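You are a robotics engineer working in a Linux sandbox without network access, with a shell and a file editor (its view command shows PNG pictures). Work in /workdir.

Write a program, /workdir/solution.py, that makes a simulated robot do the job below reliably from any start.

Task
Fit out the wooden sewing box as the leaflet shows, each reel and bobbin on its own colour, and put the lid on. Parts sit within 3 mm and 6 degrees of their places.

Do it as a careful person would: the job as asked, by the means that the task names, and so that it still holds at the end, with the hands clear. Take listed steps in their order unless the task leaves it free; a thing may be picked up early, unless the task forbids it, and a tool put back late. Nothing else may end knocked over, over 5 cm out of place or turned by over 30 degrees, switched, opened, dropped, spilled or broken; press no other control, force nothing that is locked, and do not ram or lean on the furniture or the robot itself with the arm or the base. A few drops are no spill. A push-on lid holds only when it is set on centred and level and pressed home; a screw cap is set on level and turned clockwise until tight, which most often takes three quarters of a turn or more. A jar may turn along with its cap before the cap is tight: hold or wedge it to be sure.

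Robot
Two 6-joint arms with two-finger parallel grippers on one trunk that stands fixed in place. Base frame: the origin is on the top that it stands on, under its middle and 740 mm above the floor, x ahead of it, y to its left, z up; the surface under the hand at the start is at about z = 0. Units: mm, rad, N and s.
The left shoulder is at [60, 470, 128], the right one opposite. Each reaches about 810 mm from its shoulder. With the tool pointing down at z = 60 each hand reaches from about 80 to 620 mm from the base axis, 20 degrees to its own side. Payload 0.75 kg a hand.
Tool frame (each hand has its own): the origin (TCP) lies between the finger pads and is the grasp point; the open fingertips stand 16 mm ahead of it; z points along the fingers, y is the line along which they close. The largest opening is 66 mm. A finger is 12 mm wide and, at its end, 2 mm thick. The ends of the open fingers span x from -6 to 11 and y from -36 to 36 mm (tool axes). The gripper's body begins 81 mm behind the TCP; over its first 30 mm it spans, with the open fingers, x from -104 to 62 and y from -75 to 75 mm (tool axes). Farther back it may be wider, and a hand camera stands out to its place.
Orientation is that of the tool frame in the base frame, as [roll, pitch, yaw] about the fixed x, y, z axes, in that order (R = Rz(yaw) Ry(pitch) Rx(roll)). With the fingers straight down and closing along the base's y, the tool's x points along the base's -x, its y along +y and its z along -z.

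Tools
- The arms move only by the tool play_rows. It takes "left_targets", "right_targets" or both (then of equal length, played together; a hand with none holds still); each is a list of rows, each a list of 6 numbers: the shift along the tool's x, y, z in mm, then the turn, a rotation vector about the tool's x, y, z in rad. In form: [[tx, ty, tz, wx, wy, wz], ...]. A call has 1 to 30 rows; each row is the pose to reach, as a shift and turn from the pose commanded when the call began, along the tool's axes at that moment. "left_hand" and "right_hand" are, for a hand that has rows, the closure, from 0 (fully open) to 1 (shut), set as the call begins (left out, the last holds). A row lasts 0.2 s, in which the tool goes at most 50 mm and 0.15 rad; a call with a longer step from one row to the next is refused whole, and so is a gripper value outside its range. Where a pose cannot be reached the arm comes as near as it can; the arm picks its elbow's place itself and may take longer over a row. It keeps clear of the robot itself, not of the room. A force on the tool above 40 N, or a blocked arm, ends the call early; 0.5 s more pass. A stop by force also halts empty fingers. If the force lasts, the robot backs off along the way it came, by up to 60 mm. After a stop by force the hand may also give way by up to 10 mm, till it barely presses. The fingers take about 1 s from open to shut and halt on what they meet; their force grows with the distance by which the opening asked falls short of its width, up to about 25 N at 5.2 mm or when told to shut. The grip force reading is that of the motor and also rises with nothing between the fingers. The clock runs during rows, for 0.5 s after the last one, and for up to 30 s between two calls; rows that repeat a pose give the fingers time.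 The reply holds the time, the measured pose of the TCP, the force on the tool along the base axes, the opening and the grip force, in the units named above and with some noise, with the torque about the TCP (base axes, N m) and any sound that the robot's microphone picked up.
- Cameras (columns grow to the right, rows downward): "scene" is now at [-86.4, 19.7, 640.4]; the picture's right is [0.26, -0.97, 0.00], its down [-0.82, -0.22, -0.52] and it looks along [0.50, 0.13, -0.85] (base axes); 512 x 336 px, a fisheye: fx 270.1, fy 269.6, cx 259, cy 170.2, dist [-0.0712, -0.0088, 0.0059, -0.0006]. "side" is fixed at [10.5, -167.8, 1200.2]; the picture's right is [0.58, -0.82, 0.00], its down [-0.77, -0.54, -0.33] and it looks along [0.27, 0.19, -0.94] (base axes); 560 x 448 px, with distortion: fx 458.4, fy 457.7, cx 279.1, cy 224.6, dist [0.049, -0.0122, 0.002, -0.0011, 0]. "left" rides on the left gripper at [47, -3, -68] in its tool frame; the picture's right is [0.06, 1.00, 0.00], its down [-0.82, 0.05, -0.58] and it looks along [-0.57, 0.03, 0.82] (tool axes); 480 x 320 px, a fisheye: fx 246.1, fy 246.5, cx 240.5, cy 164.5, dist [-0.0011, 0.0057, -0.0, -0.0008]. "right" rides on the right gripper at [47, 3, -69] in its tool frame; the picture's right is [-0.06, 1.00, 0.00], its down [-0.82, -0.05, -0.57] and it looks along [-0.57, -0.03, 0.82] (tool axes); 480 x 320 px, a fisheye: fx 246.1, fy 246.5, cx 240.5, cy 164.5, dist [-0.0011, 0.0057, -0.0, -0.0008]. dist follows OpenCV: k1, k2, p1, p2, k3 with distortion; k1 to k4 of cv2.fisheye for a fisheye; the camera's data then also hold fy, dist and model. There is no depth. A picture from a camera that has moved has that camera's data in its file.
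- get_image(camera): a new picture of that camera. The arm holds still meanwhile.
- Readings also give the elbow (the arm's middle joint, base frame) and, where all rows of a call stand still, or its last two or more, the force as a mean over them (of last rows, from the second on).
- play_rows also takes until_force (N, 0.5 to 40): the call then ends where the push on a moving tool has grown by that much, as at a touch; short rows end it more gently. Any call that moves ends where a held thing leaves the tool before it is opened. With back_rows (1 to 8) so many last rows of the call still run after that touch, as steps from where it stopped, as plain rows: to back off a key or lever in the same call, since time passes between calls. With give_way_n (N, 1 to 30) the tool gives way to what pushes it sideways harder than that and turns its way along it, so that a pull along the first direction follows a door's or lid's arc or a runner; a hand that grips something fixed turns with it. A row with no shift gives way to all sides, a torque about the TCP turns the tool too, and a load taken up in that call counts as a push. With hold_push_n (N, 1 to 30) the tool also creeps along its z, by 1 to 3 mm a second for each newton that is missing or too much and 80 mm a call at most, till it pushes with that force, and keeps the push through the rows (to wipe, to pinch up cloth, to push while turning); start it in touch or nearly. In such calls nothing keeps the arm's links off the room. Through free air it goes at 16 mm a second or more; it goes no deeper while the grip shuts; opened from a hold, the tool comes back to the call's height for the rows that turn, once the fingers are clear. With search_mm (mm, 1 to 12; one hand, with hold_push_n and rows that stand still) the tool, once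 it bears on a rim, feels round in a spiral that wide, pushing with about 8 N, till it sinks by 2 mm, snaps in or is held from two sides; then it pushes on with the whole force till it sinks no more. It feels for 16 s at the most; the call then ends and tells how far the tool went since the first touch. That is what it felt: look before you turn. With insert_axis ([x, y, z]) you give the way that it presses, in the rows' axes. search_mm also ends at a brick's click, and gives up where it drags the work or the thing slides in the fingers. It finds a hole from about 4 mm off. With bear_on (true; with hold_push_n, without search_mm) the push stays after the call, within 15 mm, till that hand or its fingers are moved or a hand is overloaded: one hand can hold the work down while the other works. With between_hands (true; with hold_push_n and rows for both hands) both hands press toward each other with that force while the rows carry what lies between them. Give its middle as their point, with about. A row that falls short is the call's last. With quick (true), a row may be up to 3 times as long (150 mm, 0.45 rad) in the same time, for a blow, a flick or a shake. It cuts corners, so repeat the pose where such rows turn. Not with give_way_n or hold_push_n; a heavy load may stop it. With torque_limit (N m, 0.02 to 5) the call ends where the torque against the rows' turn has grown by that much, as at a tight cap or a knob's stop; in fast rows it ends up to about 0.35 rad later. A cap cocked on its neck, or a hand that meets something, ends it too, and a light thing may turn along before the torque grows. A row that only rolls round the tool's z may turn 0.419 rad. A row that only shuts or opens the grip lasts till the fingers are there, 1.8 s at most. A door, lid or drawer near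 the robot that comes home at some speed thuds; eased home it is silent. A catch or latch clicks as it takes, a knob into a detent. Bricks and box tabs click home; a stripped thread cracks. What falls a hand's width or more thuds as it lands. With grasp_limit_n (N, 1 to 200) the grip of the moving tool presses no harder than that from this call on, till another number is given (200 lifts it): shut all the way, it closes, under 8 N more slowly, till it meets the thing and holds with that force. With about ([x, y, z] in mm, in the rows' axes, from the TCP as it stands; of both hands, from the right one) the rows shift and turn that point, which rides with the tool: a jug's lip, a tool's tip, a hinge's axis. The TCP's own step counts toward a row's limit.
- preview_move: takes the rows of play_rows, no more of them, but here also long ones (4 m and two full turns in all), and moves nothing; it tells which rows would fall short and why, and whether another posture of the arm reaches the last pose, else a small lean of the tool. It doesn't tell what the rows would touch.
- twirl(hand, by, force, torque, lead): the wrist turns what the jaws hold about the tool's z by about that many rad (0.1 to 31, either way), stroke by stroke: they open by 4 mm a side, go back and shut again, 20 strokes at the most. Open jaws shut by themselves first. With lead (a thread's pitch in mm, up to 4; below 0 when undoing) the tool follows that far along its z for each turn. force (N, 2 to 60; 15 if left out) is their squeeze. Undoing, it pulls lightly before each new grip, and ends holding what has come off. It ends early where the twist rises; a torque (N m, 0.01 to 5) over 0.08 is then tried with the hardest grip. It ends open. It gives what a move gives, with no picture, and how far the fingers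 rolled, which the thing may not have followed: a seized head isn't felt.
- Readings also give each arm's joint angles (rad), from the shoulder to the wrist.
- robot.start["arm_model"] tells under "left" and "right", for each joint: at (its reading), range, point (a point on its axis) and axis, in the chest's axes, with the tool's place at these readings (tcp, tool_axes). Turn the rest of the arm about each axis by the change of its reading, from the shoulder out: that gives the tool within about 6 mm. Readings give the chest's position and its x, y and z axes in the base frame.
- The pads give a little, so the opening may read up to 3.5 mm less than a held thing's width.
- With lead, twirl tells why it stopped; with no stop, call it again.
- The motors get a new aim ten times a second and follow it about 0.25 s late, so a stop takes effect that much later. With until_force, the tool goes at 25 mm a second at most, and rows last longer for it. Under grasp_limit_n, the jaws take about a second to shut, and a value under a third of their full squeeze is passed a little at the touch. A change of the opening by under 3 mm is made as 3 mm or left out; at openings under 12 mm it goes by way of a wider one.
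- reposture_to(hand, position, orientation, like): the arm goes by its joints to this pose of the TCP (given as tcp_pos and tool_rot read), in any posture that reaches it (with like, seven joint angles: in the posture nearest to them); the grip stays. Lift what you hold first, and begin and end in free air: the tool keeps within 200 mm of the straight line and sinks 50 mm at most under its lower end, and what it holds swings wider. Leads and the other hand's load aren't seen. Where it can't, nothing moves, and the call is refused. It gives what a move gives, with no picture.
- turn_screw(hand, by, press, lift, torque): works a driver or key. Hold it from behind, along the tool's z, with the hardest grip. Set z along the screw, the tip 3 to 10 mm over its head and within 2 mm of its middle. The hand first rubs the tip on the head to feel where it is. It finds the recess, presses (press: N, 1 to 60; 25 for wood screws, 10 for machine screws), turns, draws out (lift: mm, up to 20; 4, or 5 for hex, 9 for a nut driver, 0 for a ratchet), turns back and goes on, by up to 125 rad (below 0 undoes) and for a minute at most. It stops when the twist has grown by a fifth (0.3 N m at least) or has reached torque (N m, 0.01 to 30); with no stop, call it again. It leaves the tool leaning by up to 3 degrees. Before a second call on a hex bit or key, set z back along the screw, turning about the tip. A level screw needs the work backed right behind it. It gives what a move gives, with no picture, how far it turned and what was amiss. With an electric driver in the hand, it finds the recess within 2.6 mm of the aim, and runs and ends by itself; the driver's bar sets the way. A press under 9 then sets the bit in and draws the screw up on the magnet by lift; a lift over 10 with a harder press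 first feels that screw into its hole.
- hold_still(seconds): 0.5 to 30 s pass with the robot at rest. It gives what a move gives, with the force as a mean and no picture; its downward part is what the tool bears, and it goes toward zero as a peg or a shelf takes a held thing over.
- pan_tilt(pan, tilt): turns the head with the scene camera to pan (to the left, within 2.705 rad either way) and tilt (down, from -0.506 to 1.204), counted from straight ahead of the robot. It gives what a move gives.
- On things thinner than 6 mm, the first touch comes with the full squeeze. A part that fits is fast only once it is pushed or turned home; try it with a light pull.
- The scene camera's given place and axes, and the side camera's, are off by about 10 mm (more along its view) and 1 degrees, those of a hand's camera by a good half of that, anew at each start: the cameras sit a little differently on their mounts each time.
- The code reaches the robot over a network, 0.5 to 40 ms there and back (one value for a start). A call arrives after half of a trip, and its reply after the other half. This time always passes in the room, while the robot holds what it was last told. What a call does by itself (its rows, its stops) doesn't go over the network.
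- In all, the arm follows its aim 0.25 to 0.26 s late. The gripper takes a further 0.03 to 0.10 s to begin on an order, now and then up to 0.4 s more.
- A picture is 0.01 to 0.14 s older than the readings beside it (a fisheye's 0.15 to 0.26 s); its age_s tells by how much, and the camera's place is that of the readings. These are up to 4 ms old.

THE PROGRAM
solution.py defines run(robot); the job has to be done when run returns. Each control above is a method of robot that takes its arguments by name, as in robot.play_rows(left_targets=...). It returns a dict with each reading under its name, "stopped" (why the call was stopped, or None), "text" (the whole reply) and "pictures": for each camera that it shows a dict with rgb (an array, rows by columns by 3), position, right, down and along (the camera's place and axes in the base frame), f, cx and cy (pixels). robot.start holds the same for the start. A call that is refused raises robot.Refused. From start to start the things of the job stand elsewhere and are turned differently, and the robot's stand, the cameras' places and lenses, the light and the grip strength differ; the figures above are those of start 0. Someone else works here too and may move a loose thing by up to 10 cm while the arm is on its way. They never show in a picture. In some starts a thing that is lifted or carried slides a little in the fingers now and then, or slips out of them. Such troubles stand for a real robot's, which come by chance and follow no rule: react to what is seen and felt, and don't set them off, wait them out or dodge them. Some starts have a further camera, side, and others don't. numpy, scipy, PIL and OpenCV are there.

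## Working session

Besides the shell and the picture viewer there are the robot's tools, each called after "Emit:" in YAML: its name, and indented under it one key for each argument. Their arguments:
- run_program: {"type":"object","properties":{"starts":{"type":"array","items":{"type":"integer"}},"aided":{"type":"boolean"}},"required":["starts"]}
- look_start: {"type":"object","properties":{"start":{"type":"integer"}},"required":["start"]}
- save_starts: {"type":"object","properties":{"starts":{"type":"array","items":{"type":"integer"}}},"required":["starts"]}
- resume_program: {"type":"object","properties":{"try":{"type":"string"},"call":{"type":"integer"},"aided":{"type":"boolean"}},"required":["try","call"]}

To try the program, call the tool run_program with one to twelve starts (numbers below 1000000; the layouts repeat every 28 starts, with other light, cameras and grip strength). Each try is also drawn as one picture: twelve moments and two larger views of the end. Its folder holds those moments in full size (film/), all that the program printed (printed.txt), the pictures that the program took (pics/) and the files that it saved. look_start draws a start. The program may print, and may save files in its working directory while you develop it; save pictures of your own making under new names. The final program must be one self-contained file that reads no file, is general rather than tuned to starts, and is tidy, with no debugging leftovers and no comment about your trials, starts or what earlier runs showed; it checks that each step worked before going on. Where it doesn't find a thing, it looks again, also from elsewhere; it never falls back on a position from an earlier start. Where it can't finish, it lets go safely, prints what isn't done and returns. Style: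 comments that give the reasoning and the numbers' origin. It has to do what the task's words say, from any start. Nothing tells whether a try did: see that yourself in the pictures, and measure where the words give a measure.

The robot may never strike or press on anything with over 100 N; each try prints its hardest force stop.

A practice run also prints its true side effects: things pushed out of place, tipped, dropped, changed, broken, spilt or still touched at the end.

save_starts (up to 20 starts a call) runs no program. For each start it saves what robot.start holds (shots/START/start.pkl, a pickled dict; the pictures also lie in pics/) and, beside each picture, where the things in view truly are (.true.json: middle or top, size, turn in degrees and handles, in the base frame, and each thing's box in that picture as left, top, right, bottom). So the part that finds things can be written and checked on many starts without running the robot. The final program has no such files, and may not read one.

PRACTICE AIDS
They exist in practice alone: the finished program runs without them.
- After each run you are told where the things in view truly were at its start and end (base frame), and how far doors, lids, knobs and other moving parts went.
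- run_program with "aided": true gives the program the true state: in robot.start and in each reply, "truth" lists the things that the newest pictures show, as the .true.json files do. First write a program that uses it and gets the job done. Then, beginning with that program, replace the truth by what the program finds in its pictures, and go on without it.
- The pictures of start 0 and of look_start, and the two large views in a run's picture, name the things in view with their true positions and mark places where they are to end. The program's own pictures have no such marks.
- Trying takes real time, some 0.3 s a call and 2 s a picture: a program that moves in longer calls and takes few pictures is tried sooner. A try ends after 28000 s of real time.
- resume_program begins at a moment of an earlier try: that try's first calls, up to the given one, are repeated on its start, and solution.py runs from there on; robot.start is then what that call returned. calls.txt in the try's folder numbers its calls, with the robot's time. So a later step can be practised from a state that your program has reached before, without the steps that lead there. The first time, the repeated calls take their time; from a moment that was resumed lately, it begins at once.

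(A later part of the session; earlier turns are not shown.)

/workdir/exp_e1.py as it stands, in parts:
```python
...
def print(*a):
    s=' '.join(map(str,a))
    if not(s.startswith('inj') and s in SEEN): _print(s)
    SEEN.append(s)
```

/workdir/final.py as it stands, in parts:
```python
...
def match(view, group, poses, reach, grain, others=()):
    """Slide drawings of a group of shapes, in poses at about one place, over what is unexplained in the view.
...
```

```bash
cd /workdir && cat src/k_find.py
```

```text
# ----------------------------------------------------------------------------------------------
# Finding the things
# ----------------------------------------------------------------------------------------------
WALL = Shape().solid((0, 300), (-1500, 1500), (0, 1200)).block((6, 300), (-1500, 1500), (0, 1200), FELT, 1, False)
# The rack's three slots lie 32 mm apart; the long divider stands in an outer one. The middle one is
# emptied last: alone in an outer slot, a divider is easily wedged by the rack's own weight.
RACK_SLOTS = [flat_pose(0, y, 8) for y in (-32, 32, 0)]
TABLE_POINTS = np.array([(x, y, 15.0) for x in range(-20, 680, 25) for y in range(-500, 660, 25)])


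def lying_pose(part, place, yaw):
    middle = flat_pose(*place[:2], place[2] + part.width / 2, yaw)
    return middle @ pose(R=rot((0, part.topples, 0))) @ pose(-UP * part.height / 2)


def group_edges(view, group, T, others):
    """The visible edges of a group of shapes [(shape, place), ...] at T, as those of one thing."""
    parts = []
    for i, (shape, place) in enumerate(group):
        e = visible_edges(view, shape, T @ place, [(s, T @ p) for s, p in group[:i] + group[i + 1:]] + others, 4)
        parts.append((apply(place, e.P), e.D @ place[:3, :3].T, e.change))
    return Edges(view, *map(np.vstack, zip(*parts)))


class Finder(Worker):
    def __init__(self, robot):
        super().__init__(robot)
        self.lens, self.head_error, self.random = {}, np.eye(4), np.random.default_rng(0)

    def head_view(self):
        """A picture of the whole table, with the arms out of the way."""
        self.robot.pan_tilt(pan=0.0, tilt=1.05)
        self.robot.hold_still(seconds=0.5)
        view = View(self.robot.get_image(camera="scene")["pictures"]["scene"])
        view.T, view.others = self.head_error @ view.T, [self.figure(arm) for arm in self.arms.values()]
        return view

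    def calibrate_head(self, view):
        """Put the head's camera right by the box, once the hands have measured where that is."""
        explain(view, view.others)
        for _, T in match(view, [(BOX, np.eye(4))], turned_about(self.rig.box(), (-0.03, 0, 0.03)), 60, 3)[:1]:
            fit = Fit(lambda T: [visible_edges(view, BOX, T, view.others)], T, information(20, 0.015), (4, 3, 2, 2))
            note("head", fit.count, fit.share, gap(fit.T, self.rig.box()) * (1, 1, 1, 57, 57, 57))
            if fit.share > 0.6:
                self.head_error = self.rig.box() @ inv(fit.T)
                view.T = self.head_error @ view.T

    def find_large(self, view, group, yaws, but, lying=np.eye(4), centres=((330, -300), (330, 0), (330, 300))):
        """The correlation and the pose of a large thing's best match anywhere in the head's view."""
        explain(view, self.room.scene(but) + view.others)
        rough = [found for x, y in centres
                 for found in match(view, group, [flat_pose(x, y, 0, yaw) @ lying for yaw in yaws], 230, 6)]
        fine = [found for _, T in sorted(rough, key=lambda f: -f[0])[:4]
                for found in match(view, group, turned_about(T, np.arange(-2, 3) * 3 * DEG), 16, 4)]
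        return max(fine, key=lambda f: f[0], default=(0, None))

    def find_box(self, view, last=None):
        group = [(BOX, np.eye(4))] + [(thing.shape, thing.seat) for thing in self.room.kit if thing.seated]
        yaws = np.arange(24) * 15 * DEG if last is None else heading(last) + np.arange(-4, 5) * 12 * DEG
        score, T = self.find_large(view, group, yaws, [self.room.box, *self.room.kit])
        note("box", score)
        if score < 0.55:
            raise Trouble("the box is not to be seen")
        self.rig.put_box(T, 20)

    def find_walls(self, view, margin):
        """Put the walls where the view shows them, less a margin. The left arm's foot takes up y to 572 mm."""
        walls = self.room.walls
        for axis in (0, 1):
            at = find_wall(view, axis, self.room.scene(walls.values()) + view.others)
            note("wall", axis, at)
            if at and (axis not in walls or -30 < at - walls[axis].T[axis, 3] < 110):
                wall = walls.setdefault(axis, Thing("wall", WALL))
                wall.T = flat_pose(0, 0, 0, axis * np.pi / 2) @ flat_pose(max(at - margin, 566), 0)

    def find_rack(self, view):
        """Find the rack, with the dividers that have not been taken from it."""
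        room = self.room
        slots = {thing: slot for thing, slot in zip(room.kit, RACK_SLOTS) if not thing.handled}
        group = [(RACK, np.eye(4))] + [(thing.shape, slot) for thing, slot in slots.items()]
        score, T = self.find_large(view, group, np.arange(24) * 15 * DEG, [room.rack, *slots])
        note("rack", score)
        if score > 0.5:
            room.rack.T = T
            for thing, slot in slots.items():
                thing.T = T @ slot

    def find_lid(self, view):
        lid = self.room.kit[-1]
        score, T = self.find_large(view, [(LID, np.eye(4))], np.arange(18) * 10 * DEG, [lid])
        note("lid", score)
        lid.T = T if score > 0.5 else None

    def overview(self, view, margin):
        """Find the large things in the head's view, each in what those before it leave unexplained."""
        room = self.room
        for thing in (room.rack, room.board, room.leaflet, *room.kit):
            thing.T = None
        self.find_rack(view)
        self.find_lid(view)
        score, T = self.find_large(view, [(BOARD, np.eye(4))], np.arange(-3, 4) * 10 * DEG, [room.board])
        room.board.T = T if score > 0.25 else None
        # The leaflet stands behind the work, facing the robot: it is sought within 230 mm of the table's far middle.
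        score, T = self.find_large(view, [(LEAFLET, np.eye(4))], np.arange(-3, 4) * 8 * DEG, [room.leaflet],
                                   LEAFLET_LEAN, [(540, 40)])
        room.leaflet.T = T if score > 0.35 else None
        self.find_walls(view, margin)

    def calibrate(self, arm, count=6):
        """Look at the box from several sides: that tells the arm's errors, and where the box is."""
        seen = 0
        looks = (0, 30, 280), (0.8, 25, 260), (-0.8, 25, 260), (0, 50, 300), (1.6, 20, 230), (-1.6, 20, 230)
        for turn, slant, distance in looks[:count]:
            middle = apply(self.rig.box(), (0, 0, 30))
            poses = [camera_pose(middle, bearing(arm.side, middle) + turn * k, (slant + more) * DEG, distance + farther)
                     for k in (1, 0.7) for more, farther in ((0, 0), (12, 0), (12, 50), (25, 50))]
            view = self.go_and_look(arm, poses, (55, 30, 20)[min(seen, 2)])
            seen += bool(view and view.box_fit)
            note("calibrate", arm.side, view and view.box_fit and (view.box_fit.count, round(view.box_fit.share, 2)))
        return seen

    def showing(self, lens, cameras):
        """How well each of these camera poses shows each of the table's points, from 0 to 1."""
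        Q = np.einsum("npi,nij->npj", TABLE_POINTS - cameras[:, None, :3, 3], cameras[:, :3, :3]).astype(np.float32)
        return lens.sees(lens.pixels(Q)) * np.clip((520 - norm(Q, axis=2)) / 150, 0, 1).astype(np.float32)

    def sweep(self, weights, done, in_box=()):
        """Take the pictures that show the most of the table's points by their weights, till done() holds."""
        options = []
        for arm in self.arms.values() if not done() else ():
            poses = np.array([camera_pose(np.array([x, y, 0.0]), bearing(arm.side, (x, y)) + turn, slant * DEG, 320)
                              for x in range(110, 600, 90) for y in range(-440, 600, 90)
                              for turn in (-1.5, -0.75, 0, 0.75, 1.5) for slant in (10, 30)])
            poses = poses[slack(arm.side, self.rig.joints(arm.side, poses)) > 0.08]
            options.append((arm, poses, self.showing(self.lens[arm.side], poses @ self.rig.mount(arm.side))))
        need, last = np.ones(len(TABLE_POINTS), np.float32), None
        while not done():
            gains = [np.minimum(shown, need) @ weights * (1.5 if arm is last else 1) for arm, _, shown in options]
            (arm, poses, shown), gain = max(zip(options, gains), key=lambda o: o[1].max())
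            if gain.max() < 30 * weights.mean():
                return
            order, last = np.argsort(-gain)[:12], arm
            self.park(arm.mate)
            view = self.go_and_look(arm, poses[order])
            shown[order] = 0
            if view:
                self.notice(view, in_box=in_box)
                rays = TABLE_POINTS - view.T[:3, 3]
                clear = cast(self.room.scene(self.room.kit), view.T[:3, 3], unit(rays))[0] > norm(rays, axis=1) - 30
                seen = self.showing(self.lens[arm.side], view.T[None])[0] * np.where(clear, 0.8, 0.2)
                need = np.maximum(need - seen, 0)
                note("sweep", arm.side, gain.max(), need.mean())

    def in_view(self, view, shape, T, scene):
        """The share of a shape's edges that the view should show, and from near enough."""
        eye = view.T[:3, 3]
        P = apply(T, shape.edges(apply(inv(T), eye), 8)[0])
        P = P[::len(P) // 150 + 1]
        far = norm(P - eye, axis=1)
        return np.mean(view.sees(view.project(P), 4) & (far < 480) & (cast(scene, eye, unit(P - eye))[0] > far - 12))

    def groups(self, thing):
        """The ways a large thing may look: the rack, with what it still holds, either way round."""
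        room = self.room
        if thing is not room.rack:
            return [[(thing, np.eye(4))]]
        inside = [(t, inv(thing.T) @ t.T) for t in room.kit[:3] if t.T is not None and not t.seated]
        inside = [(t, place) for t, place in inside if norm(place[:3, 3]) < 50 and lean(place) < 0.2]
        return [[(thing, np.eye(4))] + [(t, flat_pose(0, 0, 0, turn) @ place) for t, place in inside]
                for turn in (0, np.pi)]

    def check_large(self, view, thing):
        """Measure the rack, the board, the leaflet or the lid anew if the view shows enough of it."""
        groups = self.groups(thing)
        scene = self.room.scene([t for t, _ in groups[0]]) + view.others
        seen = self.in_view(view, thing.shape, thing.T, scene)
        if seen < max(0.35, thing.score - 0.15):
            return
        explain(view, scene)
        found, prior = [], information((5, 5, 1), (0.005, 0.005, 0.05))
        # Near its last place first, then as far off as someone may have moved it (100 mm, and a margin).
        for reach, turns in ((40, (-3, 0, 3)), (125, range(-24, 25, 8))):
            for group in groups:
                shapes = [(t.shape, place) for t, place in group]
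                for score, T in match(view, shapes, turned_about(thing.T, np.array(turns) * DEG), reach, 3)[:1]:
                    fit = Fit(lambda T: [group_edges(view, shapes, T, scene)], T, prior, (8, 5, 3, 2))
                    note("large", thing.name, reach, seen, score, fit.count, fit.share, gap(fit.T, thing.T)[:2])
                    if score > 0.3 and fit.count > 60 and fit.share > 0.45:
                        found.append((fit.share + score, fit.T, group))
            if found:
                _, T, group = max(found, key=lambda f: f[0])
                T = step(thing.T, gap(T, thing.T) * (1, 1, 0, 0, 0, 1))
                for t, place in group:
                    t.T, t.score = T @ place, seen
                return

    def resting_poses(self, thing, place):
        """The ways in which a round part may stand or lie at this place."""
        room, part, board = self.room, thing.shape, self.room.board.T
        under = room.scene([*room.kit[:-1], *room.walls.values()])
        level = 500 - np.median([cast(under, np.r_[place[:2] + d, 500], -UP[None])[0][0]
                                 for d in ((7, 0), (-4, 6), (-4, -6))])
        level = 8 if 8 < level < 26 and norm(place[:2] - room.box.T[:2, 3]) > 170 else level
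        poses, seat = [flat_pose(*place[:2], level)], room.box.T @ thing.seat
        if norm(place[:2] - seat[:2, 3]) < 20:
            # Caught on the edge of its seat, it leans by about 0.16 rad.
            poses += [seat] + [raised(seat, 4) @ pose(R=rot((0.16 * np.cos(a), 0.16 * np.sin(a), 0))) for a in range(6)]
        if board is not None:
            # On the board a bobbin sits on a collar; over its edge a part leans with one side on the table.
            local = apply(inv(board), place)[:2]
            inside = (104, 123) - np.abs(local)
            if inside.min() > 0 and part.height < 15:
                poses.append(flat_pose(*place[:2], 15))
            for k in np.flatnonzero((np.abs(inside) < part.width / 2 + part.height / 4) & (inside.min() > -part.width)):
                axis = np.cross(UP, board[:3, k]) * np.sign(local[k])
                poses += [pose((*place[:2], 0.4 * part.width * tilt), rot(axis * tilt)) for tilt in (0.22, 0.36)]
                poses += [flat_pose(*place[:2], 8 - min(level, 8))]
        if part.width < 40:
            poses += [lying_pose(part, (*place[:2], level), k * np.pi / 6) for k in range(6 if part.flips else 12)]
        return poses

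    def judge(self, view, thing, poses, reach, scene, count=2):
        """The best few of these poses for a part, slid by up to reach mm and fitted, with scores from 0 to 1."""
        part, judged = thing.shape, [(0.0, poses[0])]
        group, prior = [(part, np.eye(4))], information((3, 3, 0.5), (0.06, 0.06, 0.1))
        grain = np.clip(norm(poses[0][:3, 3] - view.T[:3, 3]) / view.f, part.width / 20, 2.5)
        if part.shiny:
            found = match_outline(view, part, poses, reach, scene)
        else:
            found = match(view, group, poses, reach, grain, scene)
        for likeness, T in found[:count]:
            if likeness > max(0.25, found[0][0] - 0.06 * count) and self.in_view(view, part, T, scene) > 0.6:
                fit = Fit(lambda T: [visible_edges(view, part, T, scene, 1.5)], T, prior, (3, 2))
                if part.shiny:
                    score = (likeness + sum(f[0] for f in match(view, group, [T], 1.5 * grain, grain, scene))) / 2
                else:
                    score = 0.65 * likeness + 0.35 * fit.share * min(1, fit.count / 25)
                judged.append((score, fit.T))
        return sorted(judged, key=lambda j: -j[0])

    def backdrop(self, view, but):
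        """Explain a view by all but these things. Returns that scene, and where the table and the box show."""
        room, fixed = self.room, self.room.things(but)
        scene = [(t.shape, t.T) for t in fixed] + [(room.feet, np.eye(4)), *view.others]
        explain(view, scene)
        ground = [-1] + [i for i, t in enumerate(fixed) if t is room.board or t.shape is LID]
        inside = [i for i, t in enumerate(fixed) if t is room.box or t.seated]
        return scene, np.isin(view.behind, ground), np.isin(view.behind, inside)

    def place_of(self, view, uv, scene):
        """Where the middle of a part seen at this pixel would be; None if that is too far off to tell."""
        eye, ray = view.T[:3, 3], view.T[:3, :3] @ view.rays(uv)
        place = eye + ray * (cast(scene, eye, ray[None])[0][0] + 14 / min(ray[2], -0.1))
        near = norm(place - eye) < 470 and -50 < place[0] < 760 and -520 < place[1] < 700 and ray[2] < -0.4
        return place if near else None

    def confirm(self, view, thing, scene, others):
        """Whether the view shows a part where it was. One that it should show and doesn't is given up."""
        if self.in_view(view, thing.shape, thing.T, scene + others) < 0.85:
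            return False
        score, T = self.judge(view, thing, [thing.T], 16, scene)[0]
        if score < thing.shape.clear:
            other = self.judge(view, thing, self.resting_poses(thing, thing.middle), 16, scene)[0]
            score, T = other if other[0] > score else (score, T)
        note("check", thing.name, score, thing.score)
        if score > thing.shape.clear - 0.3:
            thing.T = T if score > thing.score - 0.1 else thing.T
            thing.score = min(0.9, max(score, thing.score) + 0.02)
        else:
            thing.score -= 0.2
            if thing.score < thing.shape.clear - 0.3:
                thing.lose()
        return score > thing.shape.clear

    def notice(self, view, but=(), in_box=()):
        """Check all that should be in a picture, and search it for parts that are missing or have moved.

        Only the things in_box are sought in the box as well: its shadows would pass for the dull ones."""
        room, eye = self.room, view.T[:3, 3]
        for thing in (room.rack, room.board, room.leaflet, room.kit[-1]):
            if thing.T is not None and not thing.seated and thing not in but:
                self.check_large(view, thing)
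        held = [arm.held for arm in self.arms.values()]
        parts = [t for t in room.kit if t.shape.round and not t.seated and t not in but and t not in held]
        scene, ground, inside = self.backdrop(view, parts)
        sure = [thing for thing in parts if thing.T is not None and self.confirm(
            view, thing, scene, [(t.shape, t.T) for t in parts if t.T is not None and t is not thing])]
        offers = []
        for thing in [t for t in parts if t not in sure and t.score < 0.85 and not t.shape.shiny]:
            usable, reach = ground | inside & (thing in in_box), thing.shape.width / 3 + 6
            places = [self.place_of(view, uv, scene) for uv in blobs(view, usable, thing.shape)]
            places = [p for p in places if p is not None and not any(t.score > 0.82 and norm(
                np.cross(t.middle - eye, unit(p - eye))) < 0.6 * max(t.shape.width, t.shape.height) for t in parts)]
            offers += [(*self.judge(view, thing, self.resting_poses(thing, place), reach, scene)[0], thing)
                       for place in places[:3]]
        for offer in sorted(offers, key=lambda o: -o[0]):
            self.accept(*offer, parts)
        for thing in [t for t in parts if t.shape.shiny and t not in sure]:
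            scene, ground, inside = self.backdrop(view, [thing])
            places = [self.place_of(view, uv, scene) for uv in glints(view, ground | inside & (thing in in_box))]
            for place in [p for p in places if p is not None][:4]:
                score, T = self.judge(view, thing, self.resting_poses(thing, place), 15, scene)[0]
                middle = apply(T, (0, 0, thing.shape.height / 2))
                if room.distances(middle[None, None], np.zeros(1), [thing], [(room.feet, np.eye(4))]).min() > 2.5:
                    self.accept(score, T, thing, ())

    def accept(self, score, T, thing, parts):
        """Take T for a part's pose if that is its best so far, and better than what else was thought to be there."""
        middle = apply(T, (0, 0, thing.shape.height / 2))
        rivals = [t for t in parts
                  if t.T is not None and norm(t.middle - middle) < (t.shape.width + thing.shape.width) * 0.45]
        if score > max([thing.shape.clear - 0.15] + [t.score for t in (thing, *rivals)]) \
                and all(norm(middle - place) > 15 for place in thing.not_at):
            note("found", thing.name, score, middle.round(), lean(T))
            for rival in rivals:
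                rival.lose()
            thing.T, thing.score = T, score

    def close_views(self, point, distance=200, slant=38):
        """Pictures of a point from one side after another, each by the nearer arm if that can."""
        for turn in (0.9, -0.9, 0.0, 1.9, -1.9, np.pi):
            for arm in sorted(self.arms.values(), key=lambda a: norm(point - SHOULDER[a.side])):
                if not arm.held:
                    azimuth = bearing(arm.side, point) + turn
                    poses = [camera_pose(point, azimuth + aside, (slant + more) * DEG, distance + farther)
                             for farther in (0, 40, 90) for more in (0, -14, 12, -28) for aside in (0, 0.3, -0.3)]
                    self.park(arm.mate)
                    view = self.go_and_look(arm, poses)
                    if view:
                        yield view
                        break

    def study(self, thing):
        """Look at a round part from three sides and settle how it stands or lies, if it is there at all."""
        part, middle, views, guesses = thing.shape, thing.middle, [], []
        for view in self.close_views(middle):
            self.notice(view, [thing])
            scene = self.backdrop(view, [thing])[0]
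            if self.in_view(view, part, thing.T, scene) > 0.7:
                views.append((view, scene))
                guesses += self.judge(view, thing, [thing.T, *self.resting_poses(thing, middle)], 16, scene, 3)
            if len(views) == 3:
                break
        if not views:
            return
        # A pose that is right in one picture only has the wrong height or lean: the others show it elsewhere.
        judged = max(([self.judge(view, thing, [T], 4, scene)[0] for view, scene in views]
                      for _, T in sorted(guesses, key=lambda g: -g[0])[:7]), key=lambda js: sum(j[0] for j in js))
        scores, T = np.array([j[0] for j in judged]) + 1e-6, judged[0][1]
        note("study", thing.name, scores, lean(T), T[:3, 3])
        if scores.mean() < part.clear - 0.24:
            thing.not_at.append(middle)
            thing.lose()
        else:
            thing.T = step(T, np.average([gap(j[1], T) for j in judged], 0, scores ** 4))
            thing.score = max(scores.max(), part.clear + 0.05)

    def seek(self, thing):
        """Look for a thing: round its last place, in the box, then everywhere."""
        room = self.room
        if not thing.shape.round:
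            return self.seek_large(thing)
        weights = [np.ones(len(TABLE_POINTS), np.float32)]
        if thing.last is not None:
            away = norm((TABLE_POINTS - thing.last[:3, 3])[:, :2], axis=1)
            weights.insert(0, np.float32(np.exp(-0.5 * (away / 80) ** 2)))
        for weight in weights:
            self.sweep(weight, lambda: thing.T is not None, [thing] if thing.handled else ())
            if thing.T is None and thing.handled:
                for view in self.close_views(apply(room.box.T, (0, 0, 30)), 260, 18):
                    self.notice(view, in_box=[thing])
                    if thing.T is not None:
                        return
        if thing.T is None:
            thing.not_at.clear()

    def find_fallen(self, thing, views):
        """Search views for a divider or the lid in any pose near its last place. Returns the share met, and the pose.

        Of many random poses the best are kept and scattered anew, ever less widely and on sharper clues."""
        room, part = self.room, thing.shape
        middle, half = np.array(part.solids[0][:3]), np.array(part.solids[0][3:6])
        along, across = half * (1, 0, 0), half * ((0, 0, 1) if part.flat else (0, 1, 0))
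        sides = [(along, across), (across, along), (across - 10 * unit(across), along)]
        lines = np.array([np.linspace(k * a - b, k * a + b, 8) for a, b in sides for k in (-1, 1)])
        outline = lines[:4].reshape(-1, 3)
        for view in views:
            explain(view, room.scene([thing]) + view.others)
        images = [clues(view, part.colour) for view in views]
        last = flat_pose(*apply(thing.last, middle)[:2], 0, heading(thing.last))
        poses = np.array([raised(last, z) @ pose(R=rot((k * (np.pi / 8 if part.flat else 0.03), 0, 0)))
                          for z in (2, 15, 30, 45, 60, 72) for k in range(-4, 4)])
        poses = scattered(poses, 4000, (15, 28, 28), 0.15, self.random)
        for blur, keep, spread in ((5, 1500, 6), (3.5, 600, 4), (2.5, 300, 2.5), (1.5, 100, 1.5), (1.2, 4, 0)):
            poses = poses[np.abs(placed(poses, outline)[..., 2].min(1) - 36) < 38 + blur]
            score = sum(match_plate(view, cv2.GaussianBlur(image, (0, 0), blur) * (blur / 2, blur / 2, 1), lines, poses)
                        for view, image in zip(views, images))
            # Only the best of those that are much alike stays, and none that cuts into something.
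            poses = poses[np.argsort(-score)]
            cells = np.round(np.c_[poses[:, :3, 3] / 3, poses[:, :3, 0] * 40, poses[:, 2, 1:3] * 10] / blur)
            poses = poses[np.sort(np.unique(cells, axis=0, return_index=True)[1])[:3 * keep + 100]]
            d = room.distances(placed(poses, 0.9 * outline), np.zeros(len(outline)), [thing, room.rack]).min(1)
            poses = poses[d > -1 - blur][:keep]
            if spread:
                poses = scattered(poses, 35, *spread * np.array([(1.5, 1, 1), (0.04, 0.01, 0.01)]), self.random)
        # The notches settle which edge is up, and the slide along it.
        guesses = [T @ pose((slide, 0, 0), rot((roll, 0, 0))) @ pose(-middle)
                   for T in poses for roll in (0, np.pi) for slide in (0, -8, 8, -16, 16)]
        # What slips at once drops back to where it was taken from.
        guesses += [thing.taken_at @ pose((slide, 0, 0)) for slide in (0, -8, 8)]
        others = room.scene([thing])
        fits = [Fit(lambda T: [visible_edges(view, part, T, others + view.others, 4, True) for view in views],
                    T, information(4, 0.1), (4, 3, 2)) for T in guesses if lean(T) < 2.4]
        note("guesses", [(fit.count, round(fit.share, 2), fit.T[:3, 3]) for fit in fits[-3:]])
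        return max(((fit.share, fit.T) for fit in fits if fit.count > 100), key=lambda f: f[0], default=(0, None))

    def seek_large(self, thing):
        """Look for the lid or a divider: round the place where it fell, then with the head and from nearby."""
        room = self.room
        if thing.handled:
            aim = thing.last[:3, 3] * (1, 1, 0) + (0, 0, 30) + self.random.normal(size=3) * (12, 12, 0)
            views = list(itertools.islice(self.close_views(aim, 270, self.random.uniform(22, 36)), 4))
            share, T = self.find_fallen(thing, views) if views else (0, None)
            note("fallen", share, T if T is None else (T[:3, 3], lean(T)))
            if share > 0.6:
                thing.T, thing.score = T, 1.0
                return
        for arm in self.arms.values():
            self.park(arm)
        view = self.head_view()
        if thing.shape is LID:
            self.find_lid(view)
        elif thing.handled:
            yaws = np.arange(18) * 10 * DEG
            score, T = self.find_large(view, [(thing.shape, np.eye(4))], yaws, [thing], LYING_DIVIDER[0])
            note("lying", score)
            thing.last = T if score > 0.6 else thing.last
        else:
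            self.find_rack(view)
        large = thing if thing.shape is LID else room.rack
        large.score = 0.0
        self.examine(large)

    def examine(self, large):
        """Measure a large thing from nearby, if only the head has seen it so far."""
        if large.T is not None and not large.score:
            for view in itertools.islice(self.close_views(large.T[:3, 3], 280, 25), 3):
                self.check_large(view, large)
                if large.score:
                    return

    def find_box_again(self):
        """Someone has moved the box: find it with the head, then with a free hand."""
        for arm in self.arms.values():
            self.park(arm)
        self.find_box(self.head_view(), self.rig.box())
        self.calibrate(next(arm for arm in self.arms.values() if not arm.held), 3)

    def get_ready(self):
        for arm in self.arms.values():
            arm.sync()
            # Something dark behind a finger hides its outline; then the hand turns aside.
            for turn in (0, 0.5, -0.5):
                self.travel(arm, PARK[arm.side] @ flat_pose(0, 0, 0, turn), **arm.opened(FULL_OPENING))
                view = arm.look()
                if arm.learn_mount(view):
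                    break
            # What the camera shows well: 12 px clear of the fingers and of the picture's rim.
            view.free = cv2.erode(view.free.astype(np.uint8), np.ones((25, 25)), borderValue=0) > 0
            self.lens[arm.side] = view
        # Till it is calibrated, the head's camera misplaces the walls by up to 45 mm; then by 15, a hand's by 6.
        view = self.head_view()
        self.find_box(view)
        self.overview(view, 45)
        for arm in self.arms.values():
            self.calibrate(arm)
            self.park(arm)
        self.calibrate_head(view)
        self.overview(view, 15)
        corner = self.go_and_look(self.arms["left"], [camera_pose(np.array([x, y, 0.0]), 0.8, 45 * DEG, 300)
                                                      for y in (560, 520, 470) for x in (560, 500)])
        if corner:
            self.find_walls(corner, 6)
            self.notice(corner)
```

```bash
cd /workdir && cat tmp/lv.py; sed -n 1,201p src/e_things.py; nproc; free -g | head -2
```

```text
from dev import *
def load(run):
    L=pickle.load(open(f'/workdir/runs/{run}/log.pkl','rb'));return L
def logview(e,x=None):
    rig=Rig();rig.x=e['x'] if x is None else x
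    p=dict(e['pic'])
    if p['rgb'].ndim<3: p['rgb']=cv2.imdecode(p['rgb'],1)
    a=Arm.__new__(Arm);a.rig=rig;a.side=e['side'];a.tweak=e.get('tweak',np.eye(4));a.width=e['width'];a.q=e['q'];a.rested=3;a.robot=Fake({});a.robot.pics={a.side:p};v=a.look();v.rig=rig;v.arm=a;a.q=e['q'];return v
def logroom(e):
    rig=Rig();rig.x=e['x'];room=Room(rig)
    for t,(n,T) in zip((room.rack,room.board,room.leaflet,*room.kit),e['things']): t.T=T
    return room
def crop(v,scene,p,h=56,s=3,sp=2,others=[]):
    im=overlay(v,scene,s,spacing=sp,others=others);uv=(v.project(np.array(p,float))+.5)*s
    return cv2.getRectSubPix(im,(2*h*s,2*h*s),tuple(map(float,uv)))[::-1,::-1]
# ----------------------------------------------------------------------------------------------
# The kit. Sizes in mm, as measured in hand-camera pictures; z = 0 is each thing's underside.
# ----------------------------------------------------------------------------------------------
COLOURS = {"yellow": (200, 160, 45), "green": (72, 114, 65), "blue": (66, 80, 122), "red": (160, 55, 47)}
# Places in the box, as the leaflet shows them: x along it, y toward the side with the reels.
FLOOR, BLOCK_TOP, POST_TOP, LINER_TOP, RIM = 10.3, 38.0, 29.7, 62.1, 67.7
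REEL_PEGS = {"yellow": (-68, 44), "green": (68, 44), "blue": (108, 44), "red": (-108, 44)}
BOBBIN_PINS = {"yellow": (19, 63), "green": (-19, 25), "blue": (19, 25), "red": (-19, 63)}
TAPE_RING, CUSHION_RING, NEEDLE_SOCKET, THIMBLE_POST = (88, -44), (-88, -44), (20, -44), (-20, -44)


def box_shape():
    s, slot = Shape(), 2.15
    s.block((-135, 135), (-91, 91), (2.7, FLOOR), FELT, edges=False).solid((-135, 135), (-91, 91), (0, FLOOR))
    for k in (-1, 1):
        s.block((-140, 140), sorted((k * 90.7, k * 96)), (2.7, RIM), WOOD, 0.5)
        s.block(sorted((k * 134.7, k * 140)), (-90.7, 90.7), (2.7, RIM), WOOD, 0.5)
        for x in ((-134.7, -44 - slot), (-44 + slot, 44 - slot), (44 + slot, 134.7)):
            s.block(x, sorted((k * 86, k * 90.7)), (FLOOR, LINER_TOP), WOOD, 0.5)
        for y in ((-86, -slot), (slot, 86)):
            s.block(sorted((k * 130, k * 134.7)), y, (FLOOR, LINER_TOP), WOOD, 0.5)
        # The slots for the dividers lie in shadow.
        for x in (-44, 44):
            s.block((x - slot, x + slot), sorted((k * 86.1, k * 90.7)), (FLOOR, 59), DIM, 0.5, False)
        s.block(sorted((k * 130.1, k * 134.7)), (-slot, slot), (FLOOR, 59), DIM, 0.5, False)
        for x, y, top in ((130, 86, LINER_TOP), (135, 91, RIM)):
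            s.solid((-140, 140), (k * y, k * 96), (0, top)).solid((k * x, k * 140), (-96, 96), (0, top))
    s.block((-38, 38), (6, 82), (FLOOR, BLOCK_TOP), WOOD, 0.45).solid((-38, 38), (6, 82), (0, BLOCK_TOP))
    for colour, (x, y) in REEL_PEGS.items():
        s.turned(x, y, [(17.1, FLOOR + 0.2), (5.3, FLOOR + 0.2)], COLOURS[colour])
        s.turned(x, y, [(2.8, FLOOR), (2.8, 42.3), (1.6, 43.8), (0, 43.8)], WOOD).post(x, y, (0, 44), 3)
    for colour, (x, y) in BOBBIN_PINS.items():
        s.turned(x, y, [(13.7, BLOCK_TOP + 0.2), (4.3, BLOCK_TOP + 0.2)], COLOURS[colour])
        s.turned(x, y, [(2.3, BLOCK_TOP), (2.3, 50.8), (1.3, 51.8), (0, 51.8)], BRASS).post(x, y, (0, 52), 3)
    for place, inner, outer, top in ((TAPE_RING, 25.35, 29.1, 18.4), (CUSHION_RING, 25.35, 29.1, 18.4),
                                     (NEEDLE_SOCKET, 10.25, 13.45, 30.3)):
        s.turned(*place, [(outer, FLOOR), (outer, top), (inner, top), (inner, FLOOR)], WOOD, 0.45)
        s.post(*place, (0, top), outer)
    s.turned(*THIMBLE_POST, [(11.9, FLOOR), (11.9, POST_TOP), (5, POST_TOP), (5, 46.8), (0, 46.8)], WOOD, 0.5)
    return s.post(*THIMBLE_POST, (0, POST_TOP), 12).post(*THIMBLE_POST, (0, 47), 5)


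def rack_shape():
    s, colour = Shape(), (185, 150, 100)
    s.block((-75, 75), (-48, 48), (0, 8), colour, 0.55).solid((-75, 75), (-48, 48), (0, 8))
    for x in (-55, 55):
        for y in ((-48, -34.4), (-29.6, -2.4), (2.4, 29.6), (34.4, 48)):
            s.block((x - 8, x + 8), y, (8, 26), colour, 0.55)
        s.solid((x - 8, x + 8), (-48, 48), (0, 26))
    return s


def board_shape():
    """The board that the bobbins come on, with its row of pins, row of pegs, post and ring."""
    s, colour = Shape(), (215, 182, 126)
    s.block((-104, 104), (-123, 123), (0, 8), colour, 0.55).solid((-104, 104), (-123, 123), (0, 8))
    rows = [(x, y, 2, top) for x, top in ((8, 24), (71, 22)) for y in (-90, -30, 30, 90)]
    for x, y, r, top in [*rows, (-61, 27, 3.5, 22)]:
        s.turned(x, y, [(r, 8), (r, top), (0, top)], WOOD, 0.45).post(x, y, (0, top), r + 0.5)
    return s.turned(-62, -22, [(12.7, 8), (12.7, 24), (10.2, 24), (10.2, 8)], WOOD, 0.4).post(-62, -22, (0, 24), 13)


def leaflet_shape():
    """The card, drawn lying flat, with its pictures; LEAFLET_LEAN stands it up, facing along -x."""
    s, dark, pale = Shape(), (115, 85, 50), (165, 135, 105)
    s.block((-208, 208), (4, 305), (-2, 0), PAPER).solid((-208, 208), (0, 305), (-40, 0))
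    for u, v, colour in (((-168, -96), (197, 247), dark), ((-33, 37), (197, 247), pale), ((99, 169), (197, 247), pale),
                         ((-168, -96), (109, 159), pale), ((-64, 69), (102, 163), pale), ((99, 169), (109, 159), pale),
                         ((-168, -98), (21, 72), pale), ((-42, 48), (25, 87), dark), ((86, 186), (16, 84), dark),
                         ((-196, 107), (279, 297), (140, 128, 112))):
        s.block(u, v, (0, 0.01), colour)
    return s


class Part(Shape):
    """A shape that gets picked up and fitted.

    width: between the pads. holds: places (x, z) on it for the pads, the best first.
    Heights above its seat: at gate it can catch on the box, under free it is past that, at drop it is let go.
    clear: a score above which a picture surely shows it."""

    def __init__(self, width, height, colour, holds, gate, free, drop, half_length=0.0):
        super().__init__()
        self.width, self.height, self.holds, self.half_length = width, height, holds, half_length
        self.colour, self.gate, self.free, self.clear = colour, gate, free, 0.75
        self.round, self.flat, self.flips, self.topples = not half_length, width < 10, False, 90 * DEG
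        # The poses, in its seat's axes, in which it may be let go. A wide part leaves the fingers
        # little room: if need be it is let go higher, or leaning.
        self.leaves = [pose(UP * drop)] + [pose(UP * (drop + 4), rot(np.array(w) * 5 * DEG)) for w in (
            (0, 0, 0), (1, 1, 0), (1, -1, 0), (-1, 1, 0), (-1, -1, 0)) if width > 40]
        if self.round:
            self.post(0, 0, (0, height), width / 2)

    def outline(self, profile, colour, shade=0.6):
        return self.turned(0, 0, profile, colour, shade)


def reel_shape(colour):
    s = Part(28, 44, colour, [(0, 35), (0, 27)], gate=33.5, free=29, drop=3)
    s.flips = True
    for z, k in ((0, 1), (44, -1)):
        s.outline([(3.25, z), (4.4, z)], WOOD).outline([(4.4, z), (11.3, z)], colour)
        s.outline([(11.3, z), (13.9, z + k * 0.5), (13.9, z + k * 3.05), (12.95, z + k * 3.05)], WOOD, 0.7)
    return s.outline([(3.25, 0), (3.25, 44)], DIM).outline([(12.95, 3.05), (12.95, 40.95)], colour, 0.5)


def bobbin_shape(colour):
    s = Part(20.4, 12, colour, [(0, 10)], gate=13.8, free=9.5, drop=3)
    s.flips = True
    s.outline([(2.9, 12), (10.15, 12), (10.15, 11), (9.65, 11), (9.65, 1), (10.15, 1)], colour, 0.6)
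    return s.outline([(10.15, 1), (10.15, 0), (2.9, 0)], colour, 0.4).outline([(2.9, 0), (2.9, 12)], DIM)


def tape_shape():
    s = Part(48.5, 21, (215, 125, 136), [(0, 18.5)], gate=8.1, free=14, drop=5.5)
    s.outline([(0, 0), (22, 0), (24.25, 1.7), (24.25, 17.1), (20.8, 20.5), (7.7, 20.5)], s.colour, 0.7)
    return s.outline([(7.7, 20.5), (7.7, 21), (0, 21)], (215, 205, 185))


def needle_case_shape():
    s = Part(17.5, 50.5, (95, 68, 45), [(0, 40), (0, 31)], gate=20, free=15, drop=3)
    s.dull = True
    s.outline([(0, 0), (7.3, 0), (8.6, 1.5), (8.6, 31), (8.75, 31)], s.colour, 0.7)
    s.outline([(8.75, 31), (8.75, 34)], BRASS, 0.8)
    return s.outline([(8.75, 34), (8.75, 45.8), (7.3, 49), (0, 50.5)], s.colour, 0.7)


def thimble_shape():
    s = Part(18, 22, (195, 185, 168), [(0, 14)], gate=17, free=12, drop=2)
    s.shiny, s.topples, s.clear = True, 96 * DEG, 0.62
    s.outline([(8.3, 0), (9.6, 0), (9.5, 2), (6.5, 20.8), (0, 22)], s.colour, 0.58)
    return s.outline([(8.3, 0), (5.5, 20), (0, 20)], (50, 46, 42))


def pincushion_shape():
    s = Part(48.6, 34.5, (145, 47, 44), [(0, 19.5), (0, 24)], gate=8.1, free=14, drop=5)
    s.outline([(0, 0), (12, 0), (17.5, 2.5), (21, 5.5), (23, 9), (24.3, 14), (24.3, 18), (23.6, 22), (22, 27),
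               (19.5, 30), (16.5, 32), (12, 33.7), (7.1, 34.5)], s.colour, 0.8)
    return s.outline([(7.1, 34.5), (0, 34.5)], (65, 90, 58))


def divider_shape(half_length, notches, notched_above):
    holds = [(x, 36.5) for x in (0, -20, 20, -35, 35, -55, 55, -66, 66) if not notched_above or abs(abs(x) - 44) > 15]
    colour = (185, 150, 100)
    s = Part(4, 44, colour, holds, gate=51.8, free=50.3, drop=0, half_length=half_length)
    whole, cut = ((0, 22), (22, 44)) if notched_above else ((22, 44), (0, 22))
    s.block((-half_length, half_length), (-2, 2), whole, colour, 0.55)
    ends = [-half_length, *[x + k * 2.3 for x in notches for k in (-1, 1)], half_length]
    for x in zip(ends[::2], ends[1::2]):
        s.block(x, (-2, 2), cut, colour, 0.55)
    return s.solid((-half_length, half_length), (-2, 2), (0, 44))


def lid_shape():
    colour = (200, 150, 90)
    s = Part(28, 36, colour, [(0, 26)], gate=5.6, free=4.1, drop=0, half_length=134)
    for k in (-1, 1):
        s.block((-134, 134), sorted((k * 69.9, k * 89.8)), (0, 7), colour, 0.5)
        s.block(sorted((k * 114, k * 134)), (-69.9, 69.9), (0, 7), colour, 0.5)
    s.block((-11, 11), (-69.9, 69.9), (0, 7), colour, 0.5).solid((-134, 134), (-90, 90), (0, 7)).post(0, 0, (0, 37), 14)
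    return s.outline([(7, 7), (7, 13.2), (12.4, 19), (14.1, 24), (13.9, 29), (11.2, 34.2), (0, 36)], (75, 45, 28), 0.8)


BOX, RACK, BOARD, LEAFLET, LID = box_shape(), rack_shape(), board_shape(), leaflet_shape(), lid_shape()
LONG_DIVIDER, SHORT_DIVIDER = divider_shape(133.8, (-44, 44), True), divider_shape(89.8, (0,), False)
LYING_DIVIDER = [pose((0, 22 * k, 2), rot((k * np.pi / 2, 0, 0))) for k in (1, -1)]
LEAFLET_LEAN = pose(R=rot((0, 0, -np.pi / 2)) @ rot((60 * DEG, 0, 0)))


class Thing:
    """A shape in the room at the pose T (None while unknown), perhaps with a seat in the box.

    score: how well a hand camera's picture last bore that pose out. last: where it was before it went missing."""

    def __init__(self, name, shape, seat=None):
        self.name, self.shape, self.seat = name, shape, seat
        self.T, self.last, self.taken_at, self.score, self.not_at = None, None, None, 0.0, []
        self.seated = self.handled = False

    def lose(self):
        self.last = self.last if self.T is None else self.T
        self.T, self.seated, self.score = None, False, 0.0

    @property
    def middle(self):
        return apply(self.T, (0, 0, self.shape.height / 2))


def kit():
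    """The things to fit, in the leaflet's order."""
    things = [Thing("long divider", LONG_DIVIDER, flat_pose(0, 0, FLOOR))]
    things += [Thing("short divider", SHORT_DIVIDER, flat_pose(x, 0, FLOOR, np.pi / 2)) for x in (-44, 44)]
    things += [Thing(c + " reel", reel_shape(COLOURS[c]), flat_pose(*p, FLOOR)) for c, p in REEL_PEGS.items()]
    things += [Thing(c + " bobbin", bobbin_shape(COLOURS[c]), flat_pose(*p, BLOCK_TOP)) for c, p in BOBBIN_PINS.items()]
    return things + [Thing("tape measure", tape_shape(), flat_pose(*TAPE_RING, FLOOR)),
                     Thing("needle case", needle_case_shape(), flat_pose(*NEEDLE_SOCKET, FLOOR)),
                     Thing("thimble", thimble_shape(), flat_pose(*THIMBLE_POST, POST_TOP)),
                     Thing("pincushion", pincushion_shape(), flat_pose(*CUSHION_RING, FLOOR)),
                     Thing("lid", LID, flat_pose(0, 0, LINER_TOP))]


2
               total        used        free      shared  buff/cache   available
Mem:               3           0           3           0           0           3
```

```bash
cd /workdir && cat dev.py | head -20; python - <<'EOF'
import glob,re,collections,os
seen=collections.defaultdict(list)
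for d in sorted(glob.glob('runs/0[34]*_start*')):
    f=d+'/notes.txt'
    if not os.path.exists(f) or int(d[5:8])<34: continue
    s=int(d.split('start')[1]); first=set()
    has=os.path.exists(d+'/log.pkl')
    for l in open(f):
        m=re.match(r'\s*(\d+) == (.+?) (left|right) (seat|table|hand) (\S+) (\[.*\]) (\S+)',l)
        if m and m.group(2) not in first:
            first.add(m.group(2))
            if float(m.group(5))>16 and 'divider' not in m.group(2): seen[s%28].append(f"{d[5:]}{'*' if has else ''} {m.group(1)} {m.group(2)} {m.group(4)} {m.group(5)} {m.group(6)} {m.group(7)}")
    seen[s%28]
for k in sorted(seen):
    print(k); [print('    ',x) for x in seen[k]]
EOF
```

```text
import glob,sys,time
VERB=[0]
def note(*a):
    if VERB[0]: print(*["%.2f"%x if isinstance(x,(float,np.floating)) else x for x in a])
sys.path.insert(0,'/workdir')
for _f in sorted(glob.glob('/workdir/src/[a-y]_*.py')): exec(compile(open(_f).read(),_f,'exec'))
import pickle,json
from common import start,truth,save,tile,big
np.set_printoptions(suppress=True,linewidth=170,precision=2)
def render(view,scene,sub=1):
    r,c=np.mgrid[:view.h*sub,:view.w*sub];uv=(np.stack([c,r],-1).reshape(-1,2)+.5)/sub-.5
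    out=[cast(scene,view.T[:3,3],view.rays(u)@view.T[:3,:3].T)[1] for u in np.array_split(uv,10*sub*sub)]
    return np.clip(np.vstack(out),0,255).reshape(view.h*sub,view.w*sub,3).astype(np.uint8)
def dots(im,uv,s,col=(0,255,255),r=1):
    for u in uv: cv2.circle(im,tuple(np.round(((u+.5)*s-.5)*8).astype(int).tolist()),r*8,col,-1,cv2.LINE_AA,3)
    return im
def overlay(view,scene,s=2,im=None,gain=1.2,spacing=2.5,others=[]):
    im=big(np.clip(view.rgb*gain,0,255).astype(np.uint8),s) if im is None else im
    for i,(sh,T) in enumerate(scene):
        e=visible_edges(view,sh,T,scene[:i]+scene[i+1:]+others,spacing);dots(im,view.project(apply(T,e.P)),s)
0
     036_start112* 135 tape measure seat 20.47 [473.5 -38.2   0.7] 0.02
1
2
     036_start114* 131 tape measure seat 19.51 [403.8 569.2   0.7] 0.02
     037_start114* 126 tape measure seat 19.52 [403.1 568.5   1. ] 0.02
3
     036_start115* 139 tape measure seat 16.89 [267.5 187.4   8.7] 0.02
     038_start115* 140 tape measure seat 16.47 [270.9 187.7   8. ] 0.01
     038_start115* 160 thimble table 16.19 [381.6 167.    9.6] 1.59
4
5
     037_start117* 106 blue reel table 20.45 [145.7 378.9  13.6] 1.57
     038_start117* 99 blue reel table 25.31 [145.5 378.6  13.5] 1.56
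6
     037_start118* 148 tape measure table 23.82 [186.6 529.6   0.9] 0.01
     038_start118* 139 tape measure table 23.87 [190.5 529.    0.7] 0.01
7
     037_start119* 122 tape measure seat 18.01 [289.7 214.2   8.3] 0.01
     037_start119* 134 needle case table 16.28 [241.3 303.5   8.8] 1.60
     038_start119* 126 tape measure seat 18.03 [290.6 210.4   8.4] 0.02
     038_start119* 138 needle case table 16.27 [241.5 302.8   8.7] 1.60
8
     037_start120* 129 tape measure seat 26.73 [256.8 254.    8. ] 0.01
     039_start120* 153 tape measure seat 26.73 [256.  254.3   8.2] 0.01
9
10
     037_start122* 149 tape measure table 20.65 [227.4 415.3   7. ] 0.25
     037_start122* 164 needle case table 19.35 [236.6 338.5   8.5] 1.59
     039_start122* 91 green reel table 16.04 [349.4 126.9  13.6] 1.58
     039_start122* 167 tape measure table 20.73 [228.  415.6   5.2] 0.26
     039_start122* 182 needle case table 19.39 [236.  338.4   8.6] 1.61
12
13
     042_start153* 129 tape measure table 18.83 [239.1 248.7   7.7] 0.31
     042_start153* 160 pincushion seat 18.20 [489.  528.7   0.6] 0.00
14
     036_start98* 156 tape measure table 19.65 [205.4 283.2   7.4] 0.28
     037_start98* 155 tape measure table 19.66 [202.5 284.5   7.6] 0.27
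     038_start98* 150 tape measure table 19.56 [204.1 283.7   7.4] 0.26
     042_start154* 146 tape measure table 19.57 [203.6 283.6   7.3] 0.27
15
     037_start99* 115 blue reel table 22.68 [167.9 344.3  13.4] 1.61
     038_start99* 102 blue reel table 22.25 [168.1 344.   13.3] 1.61
     042_start155* 119 blue reel table 23.66 [167.7 344.1  13.6] 1.62
16
     034_start100* 130 tape measure table 19.62 [382.8 167.    8. ] 0.18
17
     042_start157* 152 pincushion seat 16.11 [530.4 295.8   1.3] 0.04
18
     034_start102* 124 red bobbin seat 16.77 [306.  213.2   7.9] 0.03
     034_start102* 135 tape measure table 23.12 [407.6 333.3   7.9] 0.26
     042_start158* 134 tape measure table 23.09 [408.4 332.5   7.9] 0.25
19
     034_start103* 149 tape measure seat 17.76 [238.7 567.4   0.4] 0.00
     034_start103* 162 needle case table 21.20 [274.8 229.4   8.7] 1.58
     042_start159* 153 tape measure seat 17.77 [240.  566.1   0.2] 0.01
     042_start159* 163 needle case table 19.82 [275.3 163.1   8.7] 1.61
20
21
     034_start105* 122 tape measure seat 16.69 [162.6 346.3   0.4] 0.00
     042_start161* 129 tape measure seat 16.66 [162.6 347.3   0.4] 0.01
22
     042_start162* 143 tape measure table 24.05 [291.4 228.1   8.9] 0.02
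23
     038_start107* 118 blue reel table 16.71 [292.1 189.3  13.3] 1.58
24
25
26
27
```

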